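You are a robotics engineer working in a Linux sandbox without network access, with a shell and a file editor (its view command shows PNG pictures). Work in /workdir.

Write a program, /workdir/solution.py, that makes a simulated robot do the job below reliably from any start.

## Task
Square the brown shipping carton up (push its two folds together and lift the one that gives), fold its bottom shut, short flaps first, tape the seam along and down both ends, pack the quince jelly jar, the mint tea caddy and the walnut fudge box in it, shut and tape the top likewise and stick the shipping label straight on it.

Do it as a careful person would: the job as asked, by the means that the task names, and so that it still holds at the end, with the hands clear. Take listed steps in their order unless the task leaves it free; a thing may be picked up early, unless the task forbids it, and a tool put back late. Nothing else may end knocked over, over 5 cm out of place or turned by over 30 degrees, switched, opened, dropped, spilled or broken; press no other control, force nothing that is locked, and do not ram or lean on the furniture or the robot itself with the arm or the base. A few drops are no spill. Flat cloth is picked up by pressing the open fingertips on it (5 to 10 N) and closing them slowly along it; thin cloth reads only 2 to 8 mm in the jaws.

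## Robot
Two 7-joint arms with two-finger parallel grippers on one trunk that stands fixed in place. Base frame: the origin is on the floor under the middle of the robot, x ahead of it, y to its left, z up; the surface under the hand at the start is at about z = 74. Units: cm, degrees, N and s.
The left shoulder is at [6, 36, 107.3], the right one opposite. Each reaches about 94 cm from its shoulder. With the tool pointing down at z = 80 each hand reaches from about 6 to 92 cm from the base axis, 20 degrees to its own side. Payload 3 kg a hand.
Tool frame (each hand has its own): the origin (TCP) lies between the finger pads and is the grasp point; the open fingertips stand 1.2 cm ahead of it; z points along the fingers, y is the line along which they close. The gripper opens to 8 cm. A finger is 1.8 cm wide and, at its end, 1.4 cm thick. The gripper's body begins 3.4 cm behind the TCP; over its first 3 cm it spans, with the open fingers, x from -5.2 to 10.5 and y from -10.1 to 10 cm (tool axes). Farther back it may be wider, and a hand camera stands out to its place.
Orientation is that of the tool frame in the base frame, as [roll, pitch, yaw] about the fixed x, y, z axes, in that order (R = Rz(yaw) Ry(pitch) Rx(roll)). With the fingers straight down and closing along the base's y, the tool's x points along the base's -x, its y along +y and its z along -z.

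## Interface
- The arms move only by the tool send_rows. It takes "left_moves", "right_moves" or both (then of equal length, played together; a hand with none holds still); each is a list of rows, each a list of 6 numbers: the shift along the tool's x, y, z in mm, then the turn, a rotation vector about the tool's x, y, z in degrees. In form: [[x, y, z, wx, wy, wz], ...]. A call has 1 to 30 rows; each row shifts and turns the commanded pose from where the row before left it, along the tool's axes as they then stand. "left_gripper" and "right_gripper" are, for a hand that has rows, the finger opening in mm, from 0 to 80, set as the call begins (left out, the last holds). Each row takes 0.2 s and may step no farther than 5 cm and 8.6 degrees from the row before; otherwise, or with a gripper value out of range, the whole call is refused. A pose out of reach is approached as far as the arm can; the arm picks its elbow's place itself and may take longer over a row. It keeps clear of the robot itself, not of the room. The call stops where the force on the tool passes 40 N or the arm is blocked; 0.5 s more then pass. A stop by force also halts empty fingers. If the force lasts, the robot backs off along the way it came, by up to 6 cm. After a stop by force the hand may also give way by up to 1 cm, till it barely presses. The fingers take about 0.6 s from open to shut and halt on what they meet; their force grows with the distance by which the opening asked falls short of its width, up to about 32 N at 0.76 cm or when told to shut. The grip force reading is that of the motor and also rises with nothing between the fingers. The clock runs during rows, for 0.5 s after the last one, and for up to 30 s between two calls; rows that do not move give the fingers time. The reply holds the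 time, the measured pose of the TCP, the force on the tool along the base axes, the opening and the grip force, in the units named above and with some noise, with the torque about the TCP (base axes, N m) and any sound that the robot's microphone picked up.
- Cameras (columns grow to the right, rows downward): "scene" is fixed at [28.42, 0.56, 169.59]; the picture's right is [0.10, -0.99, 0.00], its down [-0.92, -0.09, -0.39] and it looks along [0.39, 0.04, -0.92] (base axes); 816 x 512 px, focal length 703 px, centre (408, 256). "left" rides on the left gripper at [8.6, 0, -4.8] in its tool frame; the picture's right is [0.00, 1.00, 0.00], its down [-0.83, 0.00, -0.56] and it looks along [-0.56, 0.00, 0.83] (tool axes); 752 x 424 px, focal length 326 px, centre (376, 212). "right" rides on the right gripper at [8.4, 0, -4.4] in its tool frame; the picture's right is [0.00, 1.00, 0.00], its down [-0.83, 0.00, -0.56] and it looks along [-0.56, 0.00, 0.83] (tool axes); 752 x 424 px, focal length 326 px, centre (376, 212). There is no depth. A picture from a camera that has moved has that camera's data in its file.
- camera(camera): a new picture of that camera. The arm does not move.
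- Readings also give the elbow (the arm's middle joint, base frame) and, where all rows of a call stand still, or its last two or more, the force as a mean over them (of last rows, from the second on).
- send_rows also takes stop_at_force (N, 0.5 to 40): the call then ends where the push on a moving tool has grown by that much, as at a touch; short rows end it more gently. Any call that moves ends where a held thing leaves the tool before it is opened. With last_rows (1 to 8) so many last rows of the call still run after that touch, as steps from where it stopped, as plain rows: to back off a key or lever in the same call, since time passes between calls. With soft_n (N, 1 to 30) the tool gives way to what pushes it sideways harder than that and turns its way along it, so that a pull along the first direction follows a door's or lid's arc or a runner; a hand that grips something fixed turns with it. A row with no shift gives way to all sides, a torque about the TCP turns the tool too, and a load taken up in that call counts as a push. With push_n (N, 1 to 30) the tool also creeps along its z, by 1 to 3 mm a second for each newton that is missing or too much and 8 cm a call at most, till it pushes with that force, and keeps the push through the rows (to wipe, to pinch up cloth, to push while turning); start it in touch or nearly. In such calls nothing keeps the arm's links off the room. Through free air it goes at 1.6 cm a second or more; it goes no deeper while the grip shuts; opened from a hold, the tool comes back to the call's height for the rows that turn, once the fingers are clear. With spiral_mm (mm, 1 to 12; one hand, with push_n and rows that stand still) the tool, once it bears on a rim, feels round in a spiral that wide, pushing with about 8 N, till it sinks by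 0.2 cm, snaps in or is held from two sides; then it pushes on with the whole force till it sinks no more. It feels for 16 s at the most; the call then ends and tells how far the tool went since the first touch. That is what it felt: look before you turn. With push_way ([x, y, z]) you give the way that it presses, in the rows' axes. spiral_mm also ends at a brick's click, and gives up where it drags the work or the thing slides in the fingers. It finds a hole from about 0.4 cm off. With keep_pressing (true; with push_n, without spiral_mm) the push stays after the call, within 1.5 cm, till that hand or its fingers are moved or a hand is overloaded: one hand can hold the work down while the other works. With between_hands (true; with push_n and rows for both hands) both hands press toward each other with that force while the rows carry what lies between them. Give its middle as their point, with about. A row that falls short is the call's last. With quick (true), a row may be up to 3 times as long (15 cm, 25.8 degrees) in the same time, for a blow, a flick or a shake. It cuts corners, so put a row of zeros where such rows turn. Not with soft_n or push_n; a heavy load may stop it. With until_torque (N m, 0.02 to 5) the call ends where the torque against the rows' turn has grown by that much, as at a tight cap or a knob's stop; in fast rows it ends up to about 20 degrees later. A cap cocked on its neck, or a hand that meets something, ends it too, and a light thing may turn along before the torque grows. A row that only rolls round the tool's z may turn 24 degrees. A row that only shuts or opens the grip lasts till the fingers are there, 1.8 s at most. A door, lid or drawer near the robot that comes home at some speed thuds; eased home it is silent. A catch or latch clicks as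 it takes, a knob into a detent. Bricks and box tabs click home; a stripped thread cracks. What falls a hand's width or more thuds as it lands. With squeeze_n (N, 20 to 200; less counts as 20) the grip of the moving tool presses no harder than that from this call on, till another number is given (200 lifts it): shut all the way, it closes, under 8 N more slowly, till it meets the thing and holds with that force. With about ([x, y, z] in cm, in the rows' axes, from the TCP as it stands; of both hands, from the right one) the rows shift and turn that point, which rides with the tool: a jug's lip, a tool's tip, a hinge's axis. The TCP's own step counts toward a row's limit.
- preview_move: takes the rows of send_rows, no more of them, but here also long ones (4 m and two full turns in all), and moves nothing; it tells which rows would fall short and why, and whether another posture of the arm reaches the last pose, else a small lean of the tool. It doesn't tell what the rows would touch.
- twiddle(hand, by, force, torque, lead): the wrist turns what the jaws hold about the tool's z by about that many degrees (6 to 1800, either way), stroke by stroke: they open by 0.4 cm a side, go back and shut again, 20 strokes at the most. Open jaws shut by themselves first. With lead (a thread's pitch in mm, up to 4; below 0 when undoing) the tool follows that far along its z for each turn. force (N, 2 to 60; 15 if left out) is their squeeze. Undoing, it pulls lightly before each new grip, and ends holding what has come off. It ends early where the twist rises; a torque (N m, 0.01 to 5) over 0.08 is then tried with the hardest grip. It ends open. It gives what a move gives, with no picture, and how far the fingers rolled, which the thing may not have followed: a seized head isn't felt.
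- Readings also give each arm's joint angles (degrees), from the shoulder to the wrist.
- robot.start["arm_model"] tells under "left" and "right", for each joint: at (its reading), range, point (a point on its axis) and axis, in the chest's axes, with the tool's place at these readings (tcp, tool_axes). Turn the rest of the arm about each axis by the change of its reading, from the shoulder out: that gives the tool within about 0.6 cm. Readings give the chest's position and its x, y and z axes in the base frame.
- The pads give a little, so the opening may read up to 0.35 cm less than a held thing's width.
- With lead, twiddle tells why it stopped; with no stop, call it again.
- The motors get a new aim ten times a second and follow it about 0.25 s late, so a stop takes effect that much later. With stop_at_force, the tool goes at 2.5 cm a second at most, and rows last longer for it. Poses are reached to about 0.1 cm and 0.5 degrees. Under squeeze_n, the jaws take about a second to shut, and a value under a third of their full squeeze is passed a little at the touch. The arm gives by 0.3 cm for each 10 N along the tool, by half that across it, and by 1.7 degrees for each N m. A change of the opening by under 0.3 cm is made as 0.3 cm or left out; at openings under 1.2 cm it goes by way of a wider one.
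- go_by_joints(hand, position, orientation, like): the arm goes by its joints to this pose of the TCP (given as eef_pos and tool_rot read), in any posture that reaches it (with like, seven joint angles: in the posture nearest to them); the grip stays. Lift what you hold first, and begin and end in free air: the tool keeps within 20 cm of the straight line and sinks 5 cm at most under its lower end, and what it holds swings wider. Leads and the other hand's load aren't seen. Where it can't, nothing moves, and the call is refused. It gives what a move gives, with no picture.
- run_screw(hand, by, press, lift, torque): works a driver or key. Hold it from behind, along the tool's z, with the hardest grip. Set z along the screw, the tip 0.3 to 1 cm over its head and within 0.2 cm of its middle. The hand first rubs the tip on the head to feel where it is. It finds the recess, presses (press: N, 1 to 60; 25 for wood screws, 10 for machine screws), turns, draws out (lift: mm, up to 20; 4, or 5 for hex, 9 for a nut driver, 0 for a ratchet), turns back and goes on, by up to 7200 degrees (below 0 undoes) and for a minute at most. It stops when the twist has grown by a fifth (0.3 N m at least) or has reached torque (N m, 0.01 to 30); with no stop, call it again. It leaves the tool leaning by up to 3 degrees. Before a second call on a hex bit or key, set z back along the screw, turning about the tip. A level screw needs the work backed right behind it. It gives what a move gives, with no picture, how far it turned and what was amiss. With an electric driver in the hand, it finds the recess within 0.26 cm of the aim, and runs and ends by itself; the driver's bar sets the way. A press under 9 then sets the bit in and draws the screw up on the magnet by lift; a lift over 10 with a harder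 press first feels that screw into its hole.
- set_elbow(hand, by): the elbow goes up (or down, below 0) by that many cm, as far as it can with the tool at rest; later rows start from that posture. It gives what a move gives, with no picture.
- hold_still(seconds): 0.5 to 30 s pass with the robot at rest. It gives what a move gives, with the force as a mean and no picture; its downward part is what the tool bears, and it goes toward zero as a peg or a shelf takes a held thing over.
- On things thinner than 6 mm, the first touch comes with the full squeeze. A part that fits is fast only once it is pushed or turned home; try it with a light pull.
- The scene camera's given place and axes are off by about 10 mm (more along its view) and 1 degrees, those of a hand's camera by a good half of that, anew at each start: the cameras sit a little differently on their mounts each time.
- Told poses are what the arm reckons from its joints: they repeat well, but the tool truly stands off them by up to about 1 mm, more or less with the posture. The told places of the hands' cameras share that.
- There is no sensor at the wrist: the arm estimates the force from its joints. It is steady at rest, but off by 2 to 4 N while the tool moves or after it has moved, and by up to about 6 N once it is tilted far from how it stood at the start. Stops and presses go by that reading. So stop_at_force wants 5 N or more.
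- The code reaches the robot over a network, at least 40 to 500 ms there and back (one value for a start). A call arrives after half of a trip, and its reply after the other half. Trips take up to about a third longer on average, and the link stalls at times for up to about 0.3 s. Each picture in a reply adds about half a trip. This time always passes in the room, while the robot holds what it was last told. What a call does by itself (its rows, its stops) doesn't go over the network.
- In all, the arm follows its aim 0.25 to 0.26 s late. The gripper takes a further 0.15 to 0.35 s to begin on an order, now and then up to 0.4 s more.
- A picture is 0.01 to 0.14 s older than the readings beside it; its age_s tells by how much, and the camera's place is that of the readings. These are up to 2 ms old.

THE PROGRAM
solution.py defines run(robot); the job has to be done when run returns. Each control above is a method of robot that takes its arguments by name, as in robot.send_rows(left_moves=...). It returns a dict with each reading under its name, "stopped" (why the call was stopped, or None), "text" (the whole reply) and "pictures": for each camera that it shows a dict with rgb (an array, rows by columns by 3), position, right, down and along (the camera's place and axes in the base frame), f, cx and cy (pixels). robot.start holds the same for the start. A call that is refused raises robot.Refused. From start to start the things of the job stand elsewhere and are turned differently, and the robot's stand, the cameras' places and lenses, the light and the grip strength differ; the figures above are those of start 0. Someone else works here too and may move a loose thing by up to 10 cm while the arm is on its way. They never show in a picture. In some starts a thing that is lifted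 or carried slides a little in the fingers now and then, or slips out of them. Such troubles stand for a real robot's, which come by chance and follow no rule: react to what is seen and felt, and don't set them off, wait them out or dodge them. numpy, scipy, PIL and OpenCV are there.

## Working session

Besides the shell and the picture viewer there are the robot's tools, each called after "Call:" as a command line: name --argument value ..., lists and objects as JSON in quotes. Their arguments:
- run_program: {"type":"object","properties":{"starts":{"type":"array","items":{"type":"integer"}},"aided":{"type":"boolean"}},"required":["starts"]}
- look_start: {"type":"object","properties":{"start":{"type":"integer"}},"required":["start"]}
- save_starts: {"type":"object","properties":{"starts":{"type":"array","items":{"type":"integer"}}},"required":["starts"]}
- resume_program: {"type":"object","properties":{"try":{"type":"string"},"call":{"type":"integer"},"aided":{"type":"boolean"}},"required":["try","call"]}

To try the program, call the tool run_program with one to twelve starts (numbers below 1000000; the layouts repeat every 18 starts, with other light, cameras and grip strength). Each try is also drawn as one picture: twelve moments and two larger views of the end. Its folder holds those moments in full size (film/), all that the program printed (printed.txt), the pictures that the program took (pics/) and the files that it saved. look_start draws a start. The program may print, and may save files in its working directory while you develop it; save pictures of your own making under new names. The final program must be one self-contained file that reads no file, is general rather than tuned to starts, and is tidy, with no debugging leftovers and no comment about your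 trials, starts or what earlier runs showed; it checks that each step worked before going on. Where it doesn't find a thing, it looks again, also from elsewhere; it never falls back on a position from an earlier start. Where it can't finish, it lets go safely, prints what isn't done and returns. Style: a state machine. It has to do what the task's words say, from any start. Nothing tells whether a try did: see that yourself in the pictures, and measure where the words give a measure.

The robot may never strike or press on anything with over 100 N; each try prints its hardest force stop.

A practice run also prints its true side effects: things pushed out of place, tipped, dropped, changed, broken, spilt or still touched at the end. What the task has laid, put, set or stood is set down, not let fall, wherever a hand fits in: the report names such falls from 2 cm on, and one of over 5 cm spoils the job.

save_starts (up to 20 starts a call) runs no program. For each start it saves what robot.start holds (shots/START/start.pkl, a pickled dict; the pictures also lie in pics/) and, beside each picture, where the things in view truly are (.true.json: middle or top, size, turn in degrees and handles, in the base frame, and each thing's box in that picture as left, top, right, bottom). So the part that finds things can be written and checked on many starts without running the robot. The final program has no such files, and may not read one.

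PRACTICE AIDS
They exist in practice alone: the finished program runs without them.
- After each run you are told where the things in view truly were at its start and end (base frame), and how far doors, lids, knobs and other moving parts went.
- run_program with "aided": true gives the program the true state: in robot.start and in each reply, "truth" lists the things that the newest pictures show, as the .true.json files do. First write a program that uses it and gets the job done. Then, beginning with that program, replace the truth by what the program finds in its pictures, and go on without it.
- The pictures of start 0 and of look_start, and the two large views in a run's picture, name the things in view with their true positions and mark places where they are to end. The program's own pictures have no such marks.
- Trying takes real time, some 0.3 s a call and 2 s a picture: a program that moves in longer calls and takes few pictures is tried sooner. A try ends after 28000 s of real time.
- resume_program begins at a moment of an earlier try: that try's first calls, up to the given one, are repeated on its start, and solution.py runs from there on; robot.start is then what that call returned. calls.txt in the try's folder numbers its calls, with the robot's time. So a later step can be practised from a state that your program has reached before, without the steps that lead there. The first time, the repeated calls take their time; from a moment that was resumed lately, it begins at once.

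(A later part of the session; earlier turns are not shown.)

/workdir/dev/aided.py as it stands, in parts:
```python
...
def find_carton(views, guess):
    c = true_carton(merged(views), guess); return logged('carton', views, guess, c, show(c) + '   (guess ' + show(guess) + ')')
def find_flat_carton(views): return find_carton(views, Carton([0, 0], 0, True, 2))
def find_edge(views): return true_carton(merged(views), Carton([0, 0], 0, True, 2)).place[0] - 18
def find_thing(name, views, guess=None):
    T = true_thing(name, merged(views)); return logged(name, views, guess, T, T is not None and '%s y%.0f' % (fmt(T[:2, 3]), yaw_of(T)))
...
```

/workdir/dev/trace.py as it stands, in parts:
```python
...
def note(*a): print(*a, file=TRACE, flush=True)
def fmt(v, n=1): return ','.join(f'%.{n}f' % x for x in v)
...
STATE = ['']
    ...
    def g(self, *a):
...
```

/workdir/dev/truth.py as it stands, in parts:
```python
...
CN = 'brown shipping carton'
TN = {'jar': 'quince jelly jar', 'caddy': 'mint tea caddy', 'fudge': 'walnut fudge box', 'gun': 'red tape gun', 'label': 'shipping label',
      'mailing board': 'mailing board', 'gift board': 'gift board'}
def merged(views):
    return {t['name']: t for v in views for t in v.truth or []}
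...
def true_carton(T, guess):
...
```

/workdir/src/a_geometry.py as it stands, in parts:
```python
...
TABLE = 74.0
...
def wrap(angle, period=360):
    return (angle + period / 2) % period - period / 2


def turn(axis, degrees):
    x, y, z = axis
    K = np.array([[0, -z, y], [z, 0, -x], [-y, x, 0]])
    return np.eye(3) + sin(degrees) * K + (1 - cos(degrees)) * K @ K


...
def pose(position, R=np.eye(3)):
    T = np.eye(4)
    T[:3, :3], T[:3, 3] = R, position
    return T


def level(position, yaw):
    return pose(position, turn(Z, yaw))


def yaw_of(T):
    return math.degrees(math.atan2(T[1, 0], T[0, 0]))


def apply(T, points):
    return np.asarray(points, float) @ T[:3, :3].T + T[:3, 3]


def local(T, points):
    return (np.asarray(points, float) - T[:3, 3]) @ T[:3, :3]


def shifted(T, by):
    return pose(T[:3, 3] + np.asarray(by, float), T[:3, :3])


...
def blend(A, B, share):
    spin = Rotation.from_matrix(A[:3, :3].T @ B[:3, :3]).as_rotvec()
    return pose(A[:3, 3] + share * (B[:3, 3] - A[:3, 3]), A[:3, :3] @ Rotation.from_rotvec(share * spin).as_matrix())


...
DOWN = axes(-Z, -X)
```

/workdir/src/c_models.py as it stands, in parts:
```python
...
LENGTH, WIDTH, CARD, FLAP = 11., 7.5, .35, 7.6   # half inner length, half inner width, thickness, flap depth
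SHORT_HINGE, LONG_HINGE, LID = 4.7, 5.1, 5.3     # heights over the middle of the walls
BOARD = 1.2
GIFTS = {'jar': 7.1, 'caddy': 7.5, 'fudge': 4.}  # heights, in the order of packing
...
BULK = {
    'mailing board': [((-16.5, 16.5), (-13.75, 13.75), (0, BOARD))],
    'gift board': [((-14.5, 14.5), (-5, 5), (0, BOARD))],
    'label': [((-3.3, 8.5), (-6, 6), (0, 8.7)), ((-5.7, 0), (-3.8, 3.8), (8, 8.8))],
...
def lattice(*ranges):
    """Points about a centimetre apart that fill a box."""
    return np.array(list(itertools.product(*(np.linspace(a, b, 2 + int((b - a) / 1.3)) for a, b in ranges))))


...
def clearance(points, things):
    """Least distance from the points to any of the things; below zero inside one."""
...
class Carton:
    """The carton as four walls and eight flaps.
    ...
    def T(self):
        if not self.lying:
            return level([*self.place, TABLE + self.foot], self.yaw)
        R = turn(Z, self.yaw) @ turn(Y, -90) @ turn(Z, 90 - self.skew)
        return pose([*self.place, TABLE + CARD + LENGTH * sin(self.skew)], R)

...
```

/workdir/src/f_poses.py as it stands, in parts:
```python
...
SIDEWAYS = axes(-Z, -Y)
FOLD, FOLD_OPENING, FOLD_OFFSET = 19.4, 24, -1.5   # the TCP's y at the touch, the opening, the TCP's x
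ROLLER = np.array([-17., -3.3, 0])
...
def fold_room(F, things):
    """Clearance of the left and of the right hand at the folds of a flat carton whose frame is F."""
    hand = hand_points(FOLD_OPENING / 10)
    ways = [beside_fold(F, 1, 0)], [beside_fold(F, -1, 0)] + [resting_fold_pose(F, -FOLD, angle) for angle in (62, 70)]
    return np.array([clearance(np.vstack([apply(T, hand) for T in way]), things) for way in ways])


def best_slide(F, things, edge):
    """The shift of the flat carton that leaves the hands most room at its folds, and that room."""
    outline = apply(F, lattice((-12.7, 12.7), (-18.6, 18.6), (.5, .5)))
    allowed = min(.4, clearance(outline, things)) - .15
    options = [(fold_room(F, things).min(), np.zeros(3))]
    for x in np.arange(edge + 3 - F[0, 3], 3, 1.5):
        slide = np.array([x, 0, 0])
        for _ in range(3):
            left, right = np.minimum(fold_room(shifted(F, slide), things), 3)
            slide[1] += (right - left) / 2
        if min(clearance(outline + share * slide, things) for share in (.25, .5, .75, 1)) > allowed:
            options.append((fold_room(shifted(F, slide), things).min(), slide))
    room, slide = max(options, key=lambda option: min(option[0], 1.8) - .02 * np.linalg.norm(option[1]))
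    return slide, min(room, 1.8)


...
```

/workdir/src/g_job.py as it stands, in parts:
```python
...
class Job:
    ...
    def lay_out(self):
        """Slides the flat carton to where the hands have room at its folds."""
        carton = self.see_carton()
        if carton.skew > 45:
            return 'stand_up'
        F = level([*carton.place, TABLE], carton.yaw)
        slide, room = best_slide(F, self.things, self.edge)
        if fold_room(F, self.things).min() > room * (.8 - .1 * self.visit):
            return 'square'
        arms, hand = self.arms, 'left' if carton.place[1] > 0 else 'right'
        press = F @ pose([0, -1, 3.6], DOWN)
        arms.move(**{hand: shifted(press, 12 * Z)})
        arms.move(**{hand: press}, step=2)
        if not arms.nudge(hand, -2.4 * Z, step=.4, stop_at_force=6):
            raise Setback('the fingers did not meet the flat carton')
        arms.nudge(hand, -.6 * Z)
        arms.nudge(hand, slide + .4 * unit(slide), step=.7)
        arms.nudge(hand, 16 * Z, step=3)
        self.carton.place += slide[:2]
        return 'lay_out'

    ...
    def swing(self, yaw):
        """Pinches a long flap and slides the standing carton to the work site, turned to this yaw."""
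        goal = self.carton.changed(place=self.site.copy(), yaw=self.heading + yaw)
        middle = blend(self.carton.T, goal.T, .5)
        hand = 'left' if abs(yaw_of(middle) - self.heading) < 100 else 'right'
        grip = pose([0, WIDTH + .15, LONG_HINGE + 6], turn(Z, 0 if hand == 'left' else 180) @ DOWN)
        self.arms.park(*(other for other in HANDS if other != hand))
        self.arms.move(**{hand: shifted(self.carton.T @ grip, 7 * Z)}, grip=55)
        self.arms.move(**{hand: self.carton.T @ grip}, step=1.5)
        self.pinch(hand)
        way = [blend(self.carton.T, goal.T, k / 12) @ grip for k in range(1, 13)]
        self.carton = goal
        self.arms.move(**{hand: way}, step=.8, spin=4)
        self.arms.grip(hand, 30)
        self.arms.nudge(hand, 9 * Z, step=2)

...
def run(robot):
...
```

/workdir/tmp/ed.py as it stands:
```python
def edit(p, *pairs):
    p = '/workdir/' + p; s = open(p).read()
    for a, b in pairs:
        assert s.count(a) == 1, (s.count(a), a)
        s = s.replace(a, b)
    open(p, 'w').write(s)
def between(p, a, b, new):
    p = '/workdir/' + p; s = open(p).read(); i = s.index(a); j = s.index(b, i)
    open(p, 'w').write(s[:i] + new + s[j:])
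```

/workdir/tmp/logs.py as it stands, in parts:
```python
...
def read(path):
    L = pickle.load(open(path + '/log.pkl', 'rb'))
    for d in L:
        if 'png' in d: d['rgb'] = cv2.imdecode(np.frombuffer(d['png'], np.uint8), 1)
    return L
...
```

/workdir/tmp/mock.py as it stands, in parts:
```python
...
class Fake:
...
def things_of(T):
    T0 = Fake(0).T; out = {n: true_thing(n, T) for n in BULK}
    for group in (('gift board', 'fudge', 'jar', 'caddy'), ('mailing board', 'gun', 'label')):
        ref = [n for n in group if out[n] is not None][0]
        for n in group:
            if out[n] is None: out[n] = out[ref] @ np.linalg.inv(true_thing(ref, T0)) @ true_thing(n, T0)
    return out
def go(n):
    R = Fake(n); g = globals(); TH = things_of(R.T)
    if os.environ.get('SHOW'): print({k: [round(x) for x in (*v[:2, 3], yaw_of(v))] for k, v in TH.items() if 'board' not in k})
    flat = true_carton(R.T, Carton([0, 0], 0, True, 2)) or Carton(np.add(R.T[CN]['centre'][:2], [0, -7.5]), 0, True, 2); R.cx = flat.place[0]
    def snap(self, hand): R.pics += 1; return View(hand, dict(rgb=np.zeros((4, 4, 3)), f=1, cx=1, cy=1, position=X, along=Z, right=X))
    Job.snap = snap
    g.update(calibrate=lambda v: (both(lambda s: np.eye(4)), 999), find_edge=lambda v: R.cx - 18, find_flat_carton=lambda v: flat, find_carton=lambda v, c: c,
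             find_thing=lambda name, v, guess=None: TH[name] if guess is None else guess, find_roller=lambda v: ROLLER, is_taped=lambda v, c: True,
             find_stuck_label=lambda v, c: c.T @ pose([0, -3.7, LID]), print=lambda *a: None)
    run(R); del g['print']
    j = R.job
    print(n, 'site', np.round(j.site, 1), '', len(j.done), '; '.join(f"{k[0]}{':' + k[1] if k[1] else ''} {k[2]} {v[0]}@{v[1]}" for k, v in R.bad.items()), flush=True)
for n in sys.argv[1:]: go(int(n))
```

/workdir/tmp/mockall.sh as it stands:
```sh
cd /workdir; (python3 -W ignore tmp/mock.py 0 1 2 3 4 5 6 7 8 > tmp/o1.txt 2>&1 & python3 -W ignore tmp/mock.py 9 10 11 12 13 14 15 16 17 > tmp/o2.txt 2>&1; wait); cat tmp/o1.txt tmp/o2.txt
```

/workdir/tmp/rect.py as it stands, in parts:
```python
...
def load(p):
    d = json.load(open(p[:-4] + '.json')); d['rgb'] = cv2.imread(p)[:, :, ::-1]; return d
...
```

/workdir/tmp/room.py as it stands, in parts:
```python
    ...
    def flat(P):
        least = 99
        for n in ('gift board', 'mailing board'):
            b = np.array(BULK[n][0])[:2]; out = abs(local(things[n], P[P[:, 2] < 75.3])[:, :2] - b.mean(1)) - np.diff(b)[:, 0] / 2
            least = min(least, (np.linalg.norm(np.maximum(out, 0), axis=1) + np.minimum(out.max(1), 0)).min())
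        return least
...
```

```bash
cd /workdir && python3 - <<'E'
exec(open('/workdir/tmp/ed.py').read())
edit('src/g_job.py', ("if fold_room(F, self.things).min() > room * (.8 - .1 * self.visit):", "if room - fold_room(F, self.things).min() < max(.15, room / 6) * (1 + self.visit / 2):"))
edit('src/c_models.py', ("(-13.75, 13.75), (0, BOARD)", "(-13.75, 13.75), (-2, BOARD)"), ("(-5, 5), (0, BOARD)", "(-5, 5), (-2, BOARD)"))
edit('tmp/mock.py', ("    run(R); del g['print']", "    sl, room = best_slide(level([*flat.place, TABLE], 0), TH, R.cx - 18); run(R); del g['print']"), ("print(n, 'site', np.round(j.site, 1), '',", "print(n, 'site', np.round(j.site, 1), np.round(sl[:2], 1), round(room, 1),"))
E
bash tmp/mockall.sh
```

```text
0 site [59.5  4. ] [0. 0.] -2.7 7 square r label 3.0@116; square r mailing board 1.0@116
1 site [63.7 -6. ] [0. 0.] -1.1 7 square r label 0.9@116; square r mailing board 0.7@116
2 site [63.7 -6. ] [0. 0.] -0.1 7 square r label -0.1@116; square r mailing board 0.2@116
3 site [59.5 -1. ] [0. 0.] -0.3 7 square r label 0.1@116; square l caddy -0.4@116; square r mailing board 0.6@116
4 site [59.5  4. ] [-3.   0.8] -0.9 7 square l jar 0.7@118; square r label 0.2@122; square l gift board 0.3@116; square l caddy 1.1@116
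5 site [63.7 -6. ] [0. 0.] -3.2 7 square r label 3.4@116; square r mailing board 1.0@118
6 site [63.7 -6. ] [0. 0.] 0.2 7 square r label -0.3@116
7 site [ 59.5 -11. ] [0. 0.] -2.4 7 square r label 2.5@116; square r mailing board 0.2@116; tape:b r reach 0.4@374; tape:t wall 1.5@361
8 site [59.5 -1. ] [-4.5  0. ] 0.4 7 square l caddy -0.1@116; square r mailing board -0.2@116
9 site [59.5  4. ] [0. 0.] -0.3 7 square r label 0.2@116
10 site [59.5 -1. ] [0. 0.] -1.6 7 square r label 1.4@116; square l caddy 0.0@116; square r mailing board 0.1@116
11 site [63.7 -6. ] [0. 0.] -2.5 7 square r label 2.6@116; square r mailing board 0.5@116
12 site [59.5 -6. ] [0. 0.] -0.6 7 square r label 0.4@116; square r mailing board -0.3@116
13 site [63.7 -6. ] [-4.5 -1.8] -0.4 7 square r label 0.3@115; square r mailing board 0.7@116
14 site [ 63.7 -11. ] [0. 0.] -1.8 7 square r label 1.7@116; square r mailing board 1.0@116
15 site [68.7 -6. ] [0. 0.] -0.9 7 square r label 0.8@116; square r mailing board 0.5@116; square l reach 2.4@130; square l posture 0.0@130; look l reach 1.4@31; look l posture 0.0@31; look wall 0.4@30
16 site [68.7 -1. ] [0. 0.] -1.2 7 square r label 1.0@116; square r mailing board -0.2@116
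17 site [68.7  9. ] [0. 0.] -1.3 7 square r label 1.1@116; square l caddy -0.2@116; square r mailing board 0.0@116; swing r reach 2.8@184; pinch r reach 2.6@169
```

```bash
cd /workdir && sed -i 's/slide\[1\] += (right - left) \/ 2/slide[1] += (left - right) \/ 2/' src/f_poses.py && bash tmp/mockall.sh
```

```text
0 site [59.5  4. ] [-3.   4.2] 1.2 7 
1 site [63.7 -6. ] [-15.    0.9] 0.9 7 square l jar -0.6@116
2 site [63.7 -6. ] [0.  2.2] 1.2 7 
3 site [59.5 -1. ] [1.5 0.5] 0.3 7 square r label -0.2@115; square l caddy -0.0@116; square r mailing board -0.1@116
4 site [59.5  4. ] [-15.  -1.] 0.6 7 square l gift board -0.3@116; square r mailing board -0.3@116
5 site [63.7 -6. ] [-15.    2.6] 1.2 7 
6 site [63.7 -6. ] [0.  1.5] 1.2 7 
7 site [ 59.5 -11. ] [-7.5  3.1] 1.2 7 tape:b r reach 0.4@374; tape:t wall 1.5@361
8 site [59.5 -1. ] [-9.   0.5] 0.9 7 square l gift board -0.5@116; square l fudge -0.5@116; square r mailing board -0.5@116
9 site [59.5  4. ] [-4.5  1.2] 1.2 7 
10 site [59.5 -1. ] [-15.    0.6] 0.6 7 square l jar -0.5@116; square r mailing board -0.3@116
11 site [63.7 -6. ] [-6.   2.8] 1.2 7 
12 site [59.5 -6. ] [-6.   1.1] 1.2 7 square l jar -0.6@116
13 site [63.7 -6. ] [-4.5  0.5] 1.2 7 
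14 site [ 63.7 -11. ] [-4.5  2.3] 1.1 7 square l jar -0.6@116; square r mailing board -0.6@116
15 site [68.7 -6. ] [-9.   2.4] 1.2 7 look l reach 1.4@31; look l posture 0.0@31; look wall 0.4@30
16 site [68.7 -1. ] [-3.   2.2] 1.2 7 
17 site [68.7  9. ] [-9.   1.3] 1.2 7 swing r reach 2.8@184; pinch r reach 2.6@169
```

```bash
cd /workdir && python3 - <<'E'
exec(open('/workdir/tmp/ed.py').read())
edit('src/f_poses.py', ("for angle in (62, 70)]", "for angle in (62, 66)]"), ("things), 3)\n", "things), 1.8)\n"), ("for _ in range(3):\n            left, right", "for _ in range(5):\n            left, right"),
("    allowed = min(.4, clearance(outline, things)) - .15\n", ""), ("(.25, .5, .75, 1)) > allowed:", "(.25, .5, .75, 1)) > -.2:"))
E
bash tmp/mockall.sh
```

```text
0 site [59.5  4. ] [-9.   1.8] 1.7 7 
1 site [63.7 -6. ] [-15.   1.] 0.9 7 square l jar -0.5@116
2 site [63.7 -6. ] [-1.5  1.9] 1.7 7 
3 site [59.5 -1. ] [1.5 0.5] 0.3 7 square r label -0.2@115; square l caddy -0.0@116; square r mailing board -0.1@116
4 site [59.5  4. ] [-15.  -1.] 0.6 7 square l gift board -0.3@116; square r mailing board -0.3@116
5 site [63.7 -6. ] [-15.    2.5] 1.6 7 
6 site [63.7 -6. ] [-3.   1.6] 1.7 7 
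7 site [ 59.5 -11. ] [-9.   0.8] 1.8 7 tape:b r reach 0.4@374; tape:t wall 1.5@361
8 site [59.5 -1. ] [-9.   0.5] 0.9 7 square l gift board -0.5@116; square l fudge -0.5@116; square r mailing board -0.5@116
9 site [59.5  4. ] [-6.   0.1] 1.8 7 
10 site [59.5 -1. ] [-15.    0.6] 0.6 7 square l jar -0.5@116; square r mailing board -0.3@116
11 site [63.7 -6. ] [-6.   1.3] 1.8 7 
12 site [59.5 -6. ] [-15.    1.6] 1.4 7 
13 site [63.7 -6. ] [-6.   0.3] 1.8 7 
14 site [ 63.7 -11. ] [-15.    2.9] 1.4 7 
15 site [68.7 -6. ] [-13.5   2.7] 1.7 7 look l reach 1.4@31; look l posture 0.0@31; look wall 0.4@30
16 site [68.7 -1. ] [-4.5  1.3] 1.8 7 
17 site [68.7  9. ] [-10.5   1.7] 1.6 7 swing r reach 2.8@184; pinch r reach 2.6@169
```

```bash
cd /workdir && cat > tmp/r3.py <<'E'
import sys; A = sys.argv[1:]; sys.argv = sys.argv[:1]
exec(open('/workdir/tmp/mock.py').read())
for n in map(int, A):
    R = Fake(n); TH = things_of(R.T)
    flat = true_carton(R.T, Carton([0, 0], 0, True, 2)) or Carton(np.add(R.T[CN]['centre'][:2], [0, -7.5]), 0, True, 2)
    F = level([*flat.place, TABLE], 0); outline = apply(F, lattice((-12.7, 12.7), (-18.6, 18.6), (.5, .5)))
    print({k: np.round([*v[:2,3], yaw_of(v)],1).tolist() for k,v in TH.items()}, flat.place)
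    for x in np.arange(-15, 10, 1.5):
        slide = np.array([x, 0, 0])
        for _ in range(5):
            left, right = np.minimum(fold_room(shifted(F, slide), TH), 1.8); slide[1] += (left - right) / 2
        print(np.round(slide[:2], 1), np.round(fold_room(shifted(F, slide), TH), 1), np.round([clearance(outline + s * slide, TH) for s in (.25, .5, .75, 1)], 1))
E
python3 -W ignore tmp/r3.py 3
```

```text
{'mailing board': [64.9, -35.8, -10.0], 'gift board': [64.0, 27.2, -173.0], 'label': [73.0, -29.9, -10.0], 'gun': [62.6, -40.6, -10.0], 'jar': [54.6, 26.0, -173.0], 'caddy': [64.0, 27.2, -173.0], 'fudge': [73.5, 28.5, -173.0]} [64.2        -1.00091601]
[-15.    0.7] [0.5 0.5] [0.  0.2 0.4 0.6]
[-13.5   1.5] [-0.2 -0.3] [0.3 0.5 1.  1.3]
[-12.    0.6] [-1. -1.] [-0.   0.2  0.3  0.4]
[-10.5   0.5] [-0.9 -0.9] [-0.   0.1  0.2  0.4]
[-9.   0.5] [-1. -1.] [0.  0.2 0.2 0.3]
[-7.5  0.5] [-1. -1.] [0.1 0.1 0.2 0.4]
[-6.   0.5] [-0.9 -0.9] [-0.   0.   0.3  0.4]
[-4.5  0.4] [-0.7 -0.7] [0.  0.1 0.3 0.3]
[-3.   0.4] [-0.4 -0.4] [0.1 0.  0.2 0.2]
[-1.5  0.6] [0.1 0.1] [-0.   0.3  0.4  0.5]
[0.  0.5] [0.2 0.2] [0.  0.1 0.3 0.4]
[1.5 0.5] [0.3 0.3] [0.1 0.2 0.4 0.6]
[3.  0.6] [0.3 0.3] [0.1 0.4 0.7 1. ]
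[4.5 1.2] [-0.2 -0.2] [0.4 0.9 1.4 1.8]
[6.  2.9] [-1.  -1.4] [0.8 1.8 1.4 0.9]
[7.5 5.9] [-1.8 -1.8] [ 1.7  0.5 -0.7 -0.7]
[9.  5.9] [-1.8 -1.8] [ 1.7  0.6 -0.6 -0.7]
```

```bash
cd /workdir && python3 - <<'E'
exec(open('/workdir/tmp/ed.py').read())
edit('src/f_poses.py', ("19.4, 24, -1.5", "19.4, 14, -2.4"), ("min(option[0], 1.8) - .02 * np.linalg.norm(option[1]))", "min(option[0], 1.8) * (1 - .015 * np.linalg.norm(option[1])))"))
E
bash tmp/mockall.sh; cat > tmp/r17.py <<'E'
import sys; sys.argv = sys.argv[:1]
exec(open('/workdir/tmp/mock.py').read())
f = Fake.flag
def flag(s, at, what, v):
    if 'reach' in what: print(at, what, round(v, 1), np.round(s.q[{'r': 'right', 'l': 'left'}[what[0]]]), np.round(s.cmd[{'r': 'right', 'l': 'left'}[what[0]]][:3, 3]))
    f(s, at, what, v)
Fake.flag = flag
go(17); go(15)
E
python3 -W ignore tmp/r17.py 2>&1 | head -40
```

```text
0 site [59.5  4. ] [-7.5  1.8] 1.7 7 
1 site [63.7 -6. ] [-15.    0.5] 1.6 7 
2 site [63.7 -6. ] [0. 2.] 1.7 7 
3 site [59.5 -1. ] [-15.    0.4] 1.4 7 
4 site [59.5  4. ] [-15.   -0.5] 1.3 7 
5 site [63.7 -6. ] [-15.    2.6] 1.6 7 
6 site [63.7 -6. ] [-4.5  0.1] 1.8 7 
7 site [ 59.5 -11. ] [-7.5  0.9] 1.7 7 tape:b r reach 0.4@374; tape:t wall 1.5@361
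8 site [59.5 -1. ] [-7.5  0.5] 0.9 7 square l gift board -0.6@116; square l fudge -0.5@116; square r mailing board -0.5@116
9 site [59.5  4. ] [-4.5  0.1] 1.8 7 
10 site [59.5 -1. ] [-15.    1.4] 1.3 7 
11 site [63.7 -6. ] [-6.   1.2] 1.8 7 
12 site [59.5 -6. ] [-15.    1.9] 1.7 7 
13 site [63.7 -6. ] [-6.   0.3] 1.8 7 
14 site [ 63.7 -11. ] [-3.   2.3] 1.1 7 
15 site [68.7 -6. ] [-9.   2.6] 1.6 7 look l reach 1.4@31; look l posture 0.0@31; look wall 0.4@30
16 site [68.7 -1. ] [-3.   1.3] 1.8 7 
17 site [68.7  9. ] [-9.   1.7] 1.6 7 swing r reach 2.8@184; pinch r reach 2.6@169
17 site [68.7  9. ] [-9.   1.7] 1.6 7 swing r reach 2.8@184; pinch r reach 2.6@169
15 site [68.7 -6. ] [-9.   2.6] 1.6 7 look l reach 1.4@31; look l posture 0.0@31; look wall 0.4@30
```

```bash
cd /workdir && sed -i "s/if 'reach' in what: print(/if 'reach' in what: __import__('builtins').print(/" tmp/r17.py && python3 -W ignore tmp/r17.py 2>&1 | head -30; grep -n "range\|lo\b" dev/kin.py | head -5; python3 -c "
import pickle; s=pickle.load(open('shots/0/start.pkl','rb')); print([j['range'] for j in s['arm_model']['right']['joints']] if 'joints' in s['arm_model']['right'] else s['arm_model']['right'].keys())"
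```

```text
('swing', 183) r reach 2.8 [  86.   88. -102.   72.   92.  102.  119.] [62. 12. 97.]
('swing', 184) r reach 2.8 [  86.   90. -100.   73.   93.  100.  119.] [62. 12. 95.]
('swing', 184) r reach 2.7 [ 87.  91. -98.  74.  93.  97. 119.] [62. 12. 92.]
('swing', 184) r reach 2.6 [ 87.  91. -97.  75.  93.  96. 119.] [62. 12. 90.]
('pinch', 169) r reach 2.6 [ 87.  91. -97.  75.  93.  96. 119.] [62. 12. 90.]
17 site [68.7  9. ] [-9.   1.7] 1.6 7 swing r reach 2.8@184; pinch r reach 2.6@169
('look', 31) l reach 1.4 [ 31.  75.   2.   6.  -1. 102.   5.] [ 71.  -4. 102.]
15 site [68.7 -6. ] [-9.   2.6] 1.6 7 look l reach 1.4@31; look l posture 0.0@31; look wall 0.4@30
12:        s.q0 = np.array(m['at']); s.rng = np.array(m['range'])
18:        for i in range(7):
25:        for k in range(it):
31:            for _ in range(2):
46:            for k in range(n): q, e = s.ik(between(T0, T, (k + 1) / n), q, 25, pull)
dict_keys(['at', 'range', 'point', 'axis', 'slides', 'tcp', 'tool_axes'])
```

```bash
cd /workdir && python3 - <<'E'
exec(open('/workdir/tmp/ed.py').read())
edit('src/g_job.py', ("""        middle = blend(self.carton.T, goal.T, .5)
        hand = 'left' if abs(yaw_of(middle) - self.heading) < 100 else 'right'
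        grip = pose([0, WIDTH + .15, LONG_HINGE + 6], turn(Z, 0 if hand == 'left' else 180) @ DOWN)
""", """        yaws = [90 + wrap(carton.yaw - 90) for carton in (self.carton, goal)]
        hand = 'left' if np.mean(yaws) - self.heading < 100 else 'right'
        grip = pose([0, WIDTH + .15, LONG_HINGE + 6], turn(Z, 180 * (min(yaws) > 81)) @ DOWN)
"""))
edit('dev/aided.py', ("""    c = true_carton(merged(views), guess); return""", """    c = true_carton(merged(views), guess)
    if c and STATE[0] in ('check_gift', 'fold_long_flaps'):
        M = merged(views); note('   > gifts', *[f"{n} {fmt(local(c.T, M[TN[n]]['centre']))} t{M[TN[n]].get('tilt')}" for n in GIFTS if TN[n] in M and np.linalg.norm(M[TN[n]]['centre'][:2] - c.place) < 14])
    return"""))
E
python3 -W ignore tmp/mock.py 17 6 0; python3 build.py aided
```

```text
17 site [68.7  9. ] [-9.   1.7] 1.6 7 
6 site [63.7 -6. ] [-4.5  0.1] 1.8 7 
0 site [59.5  4. ] [-7.5  1.8] 1.7 7 
aided 1189 lines
```

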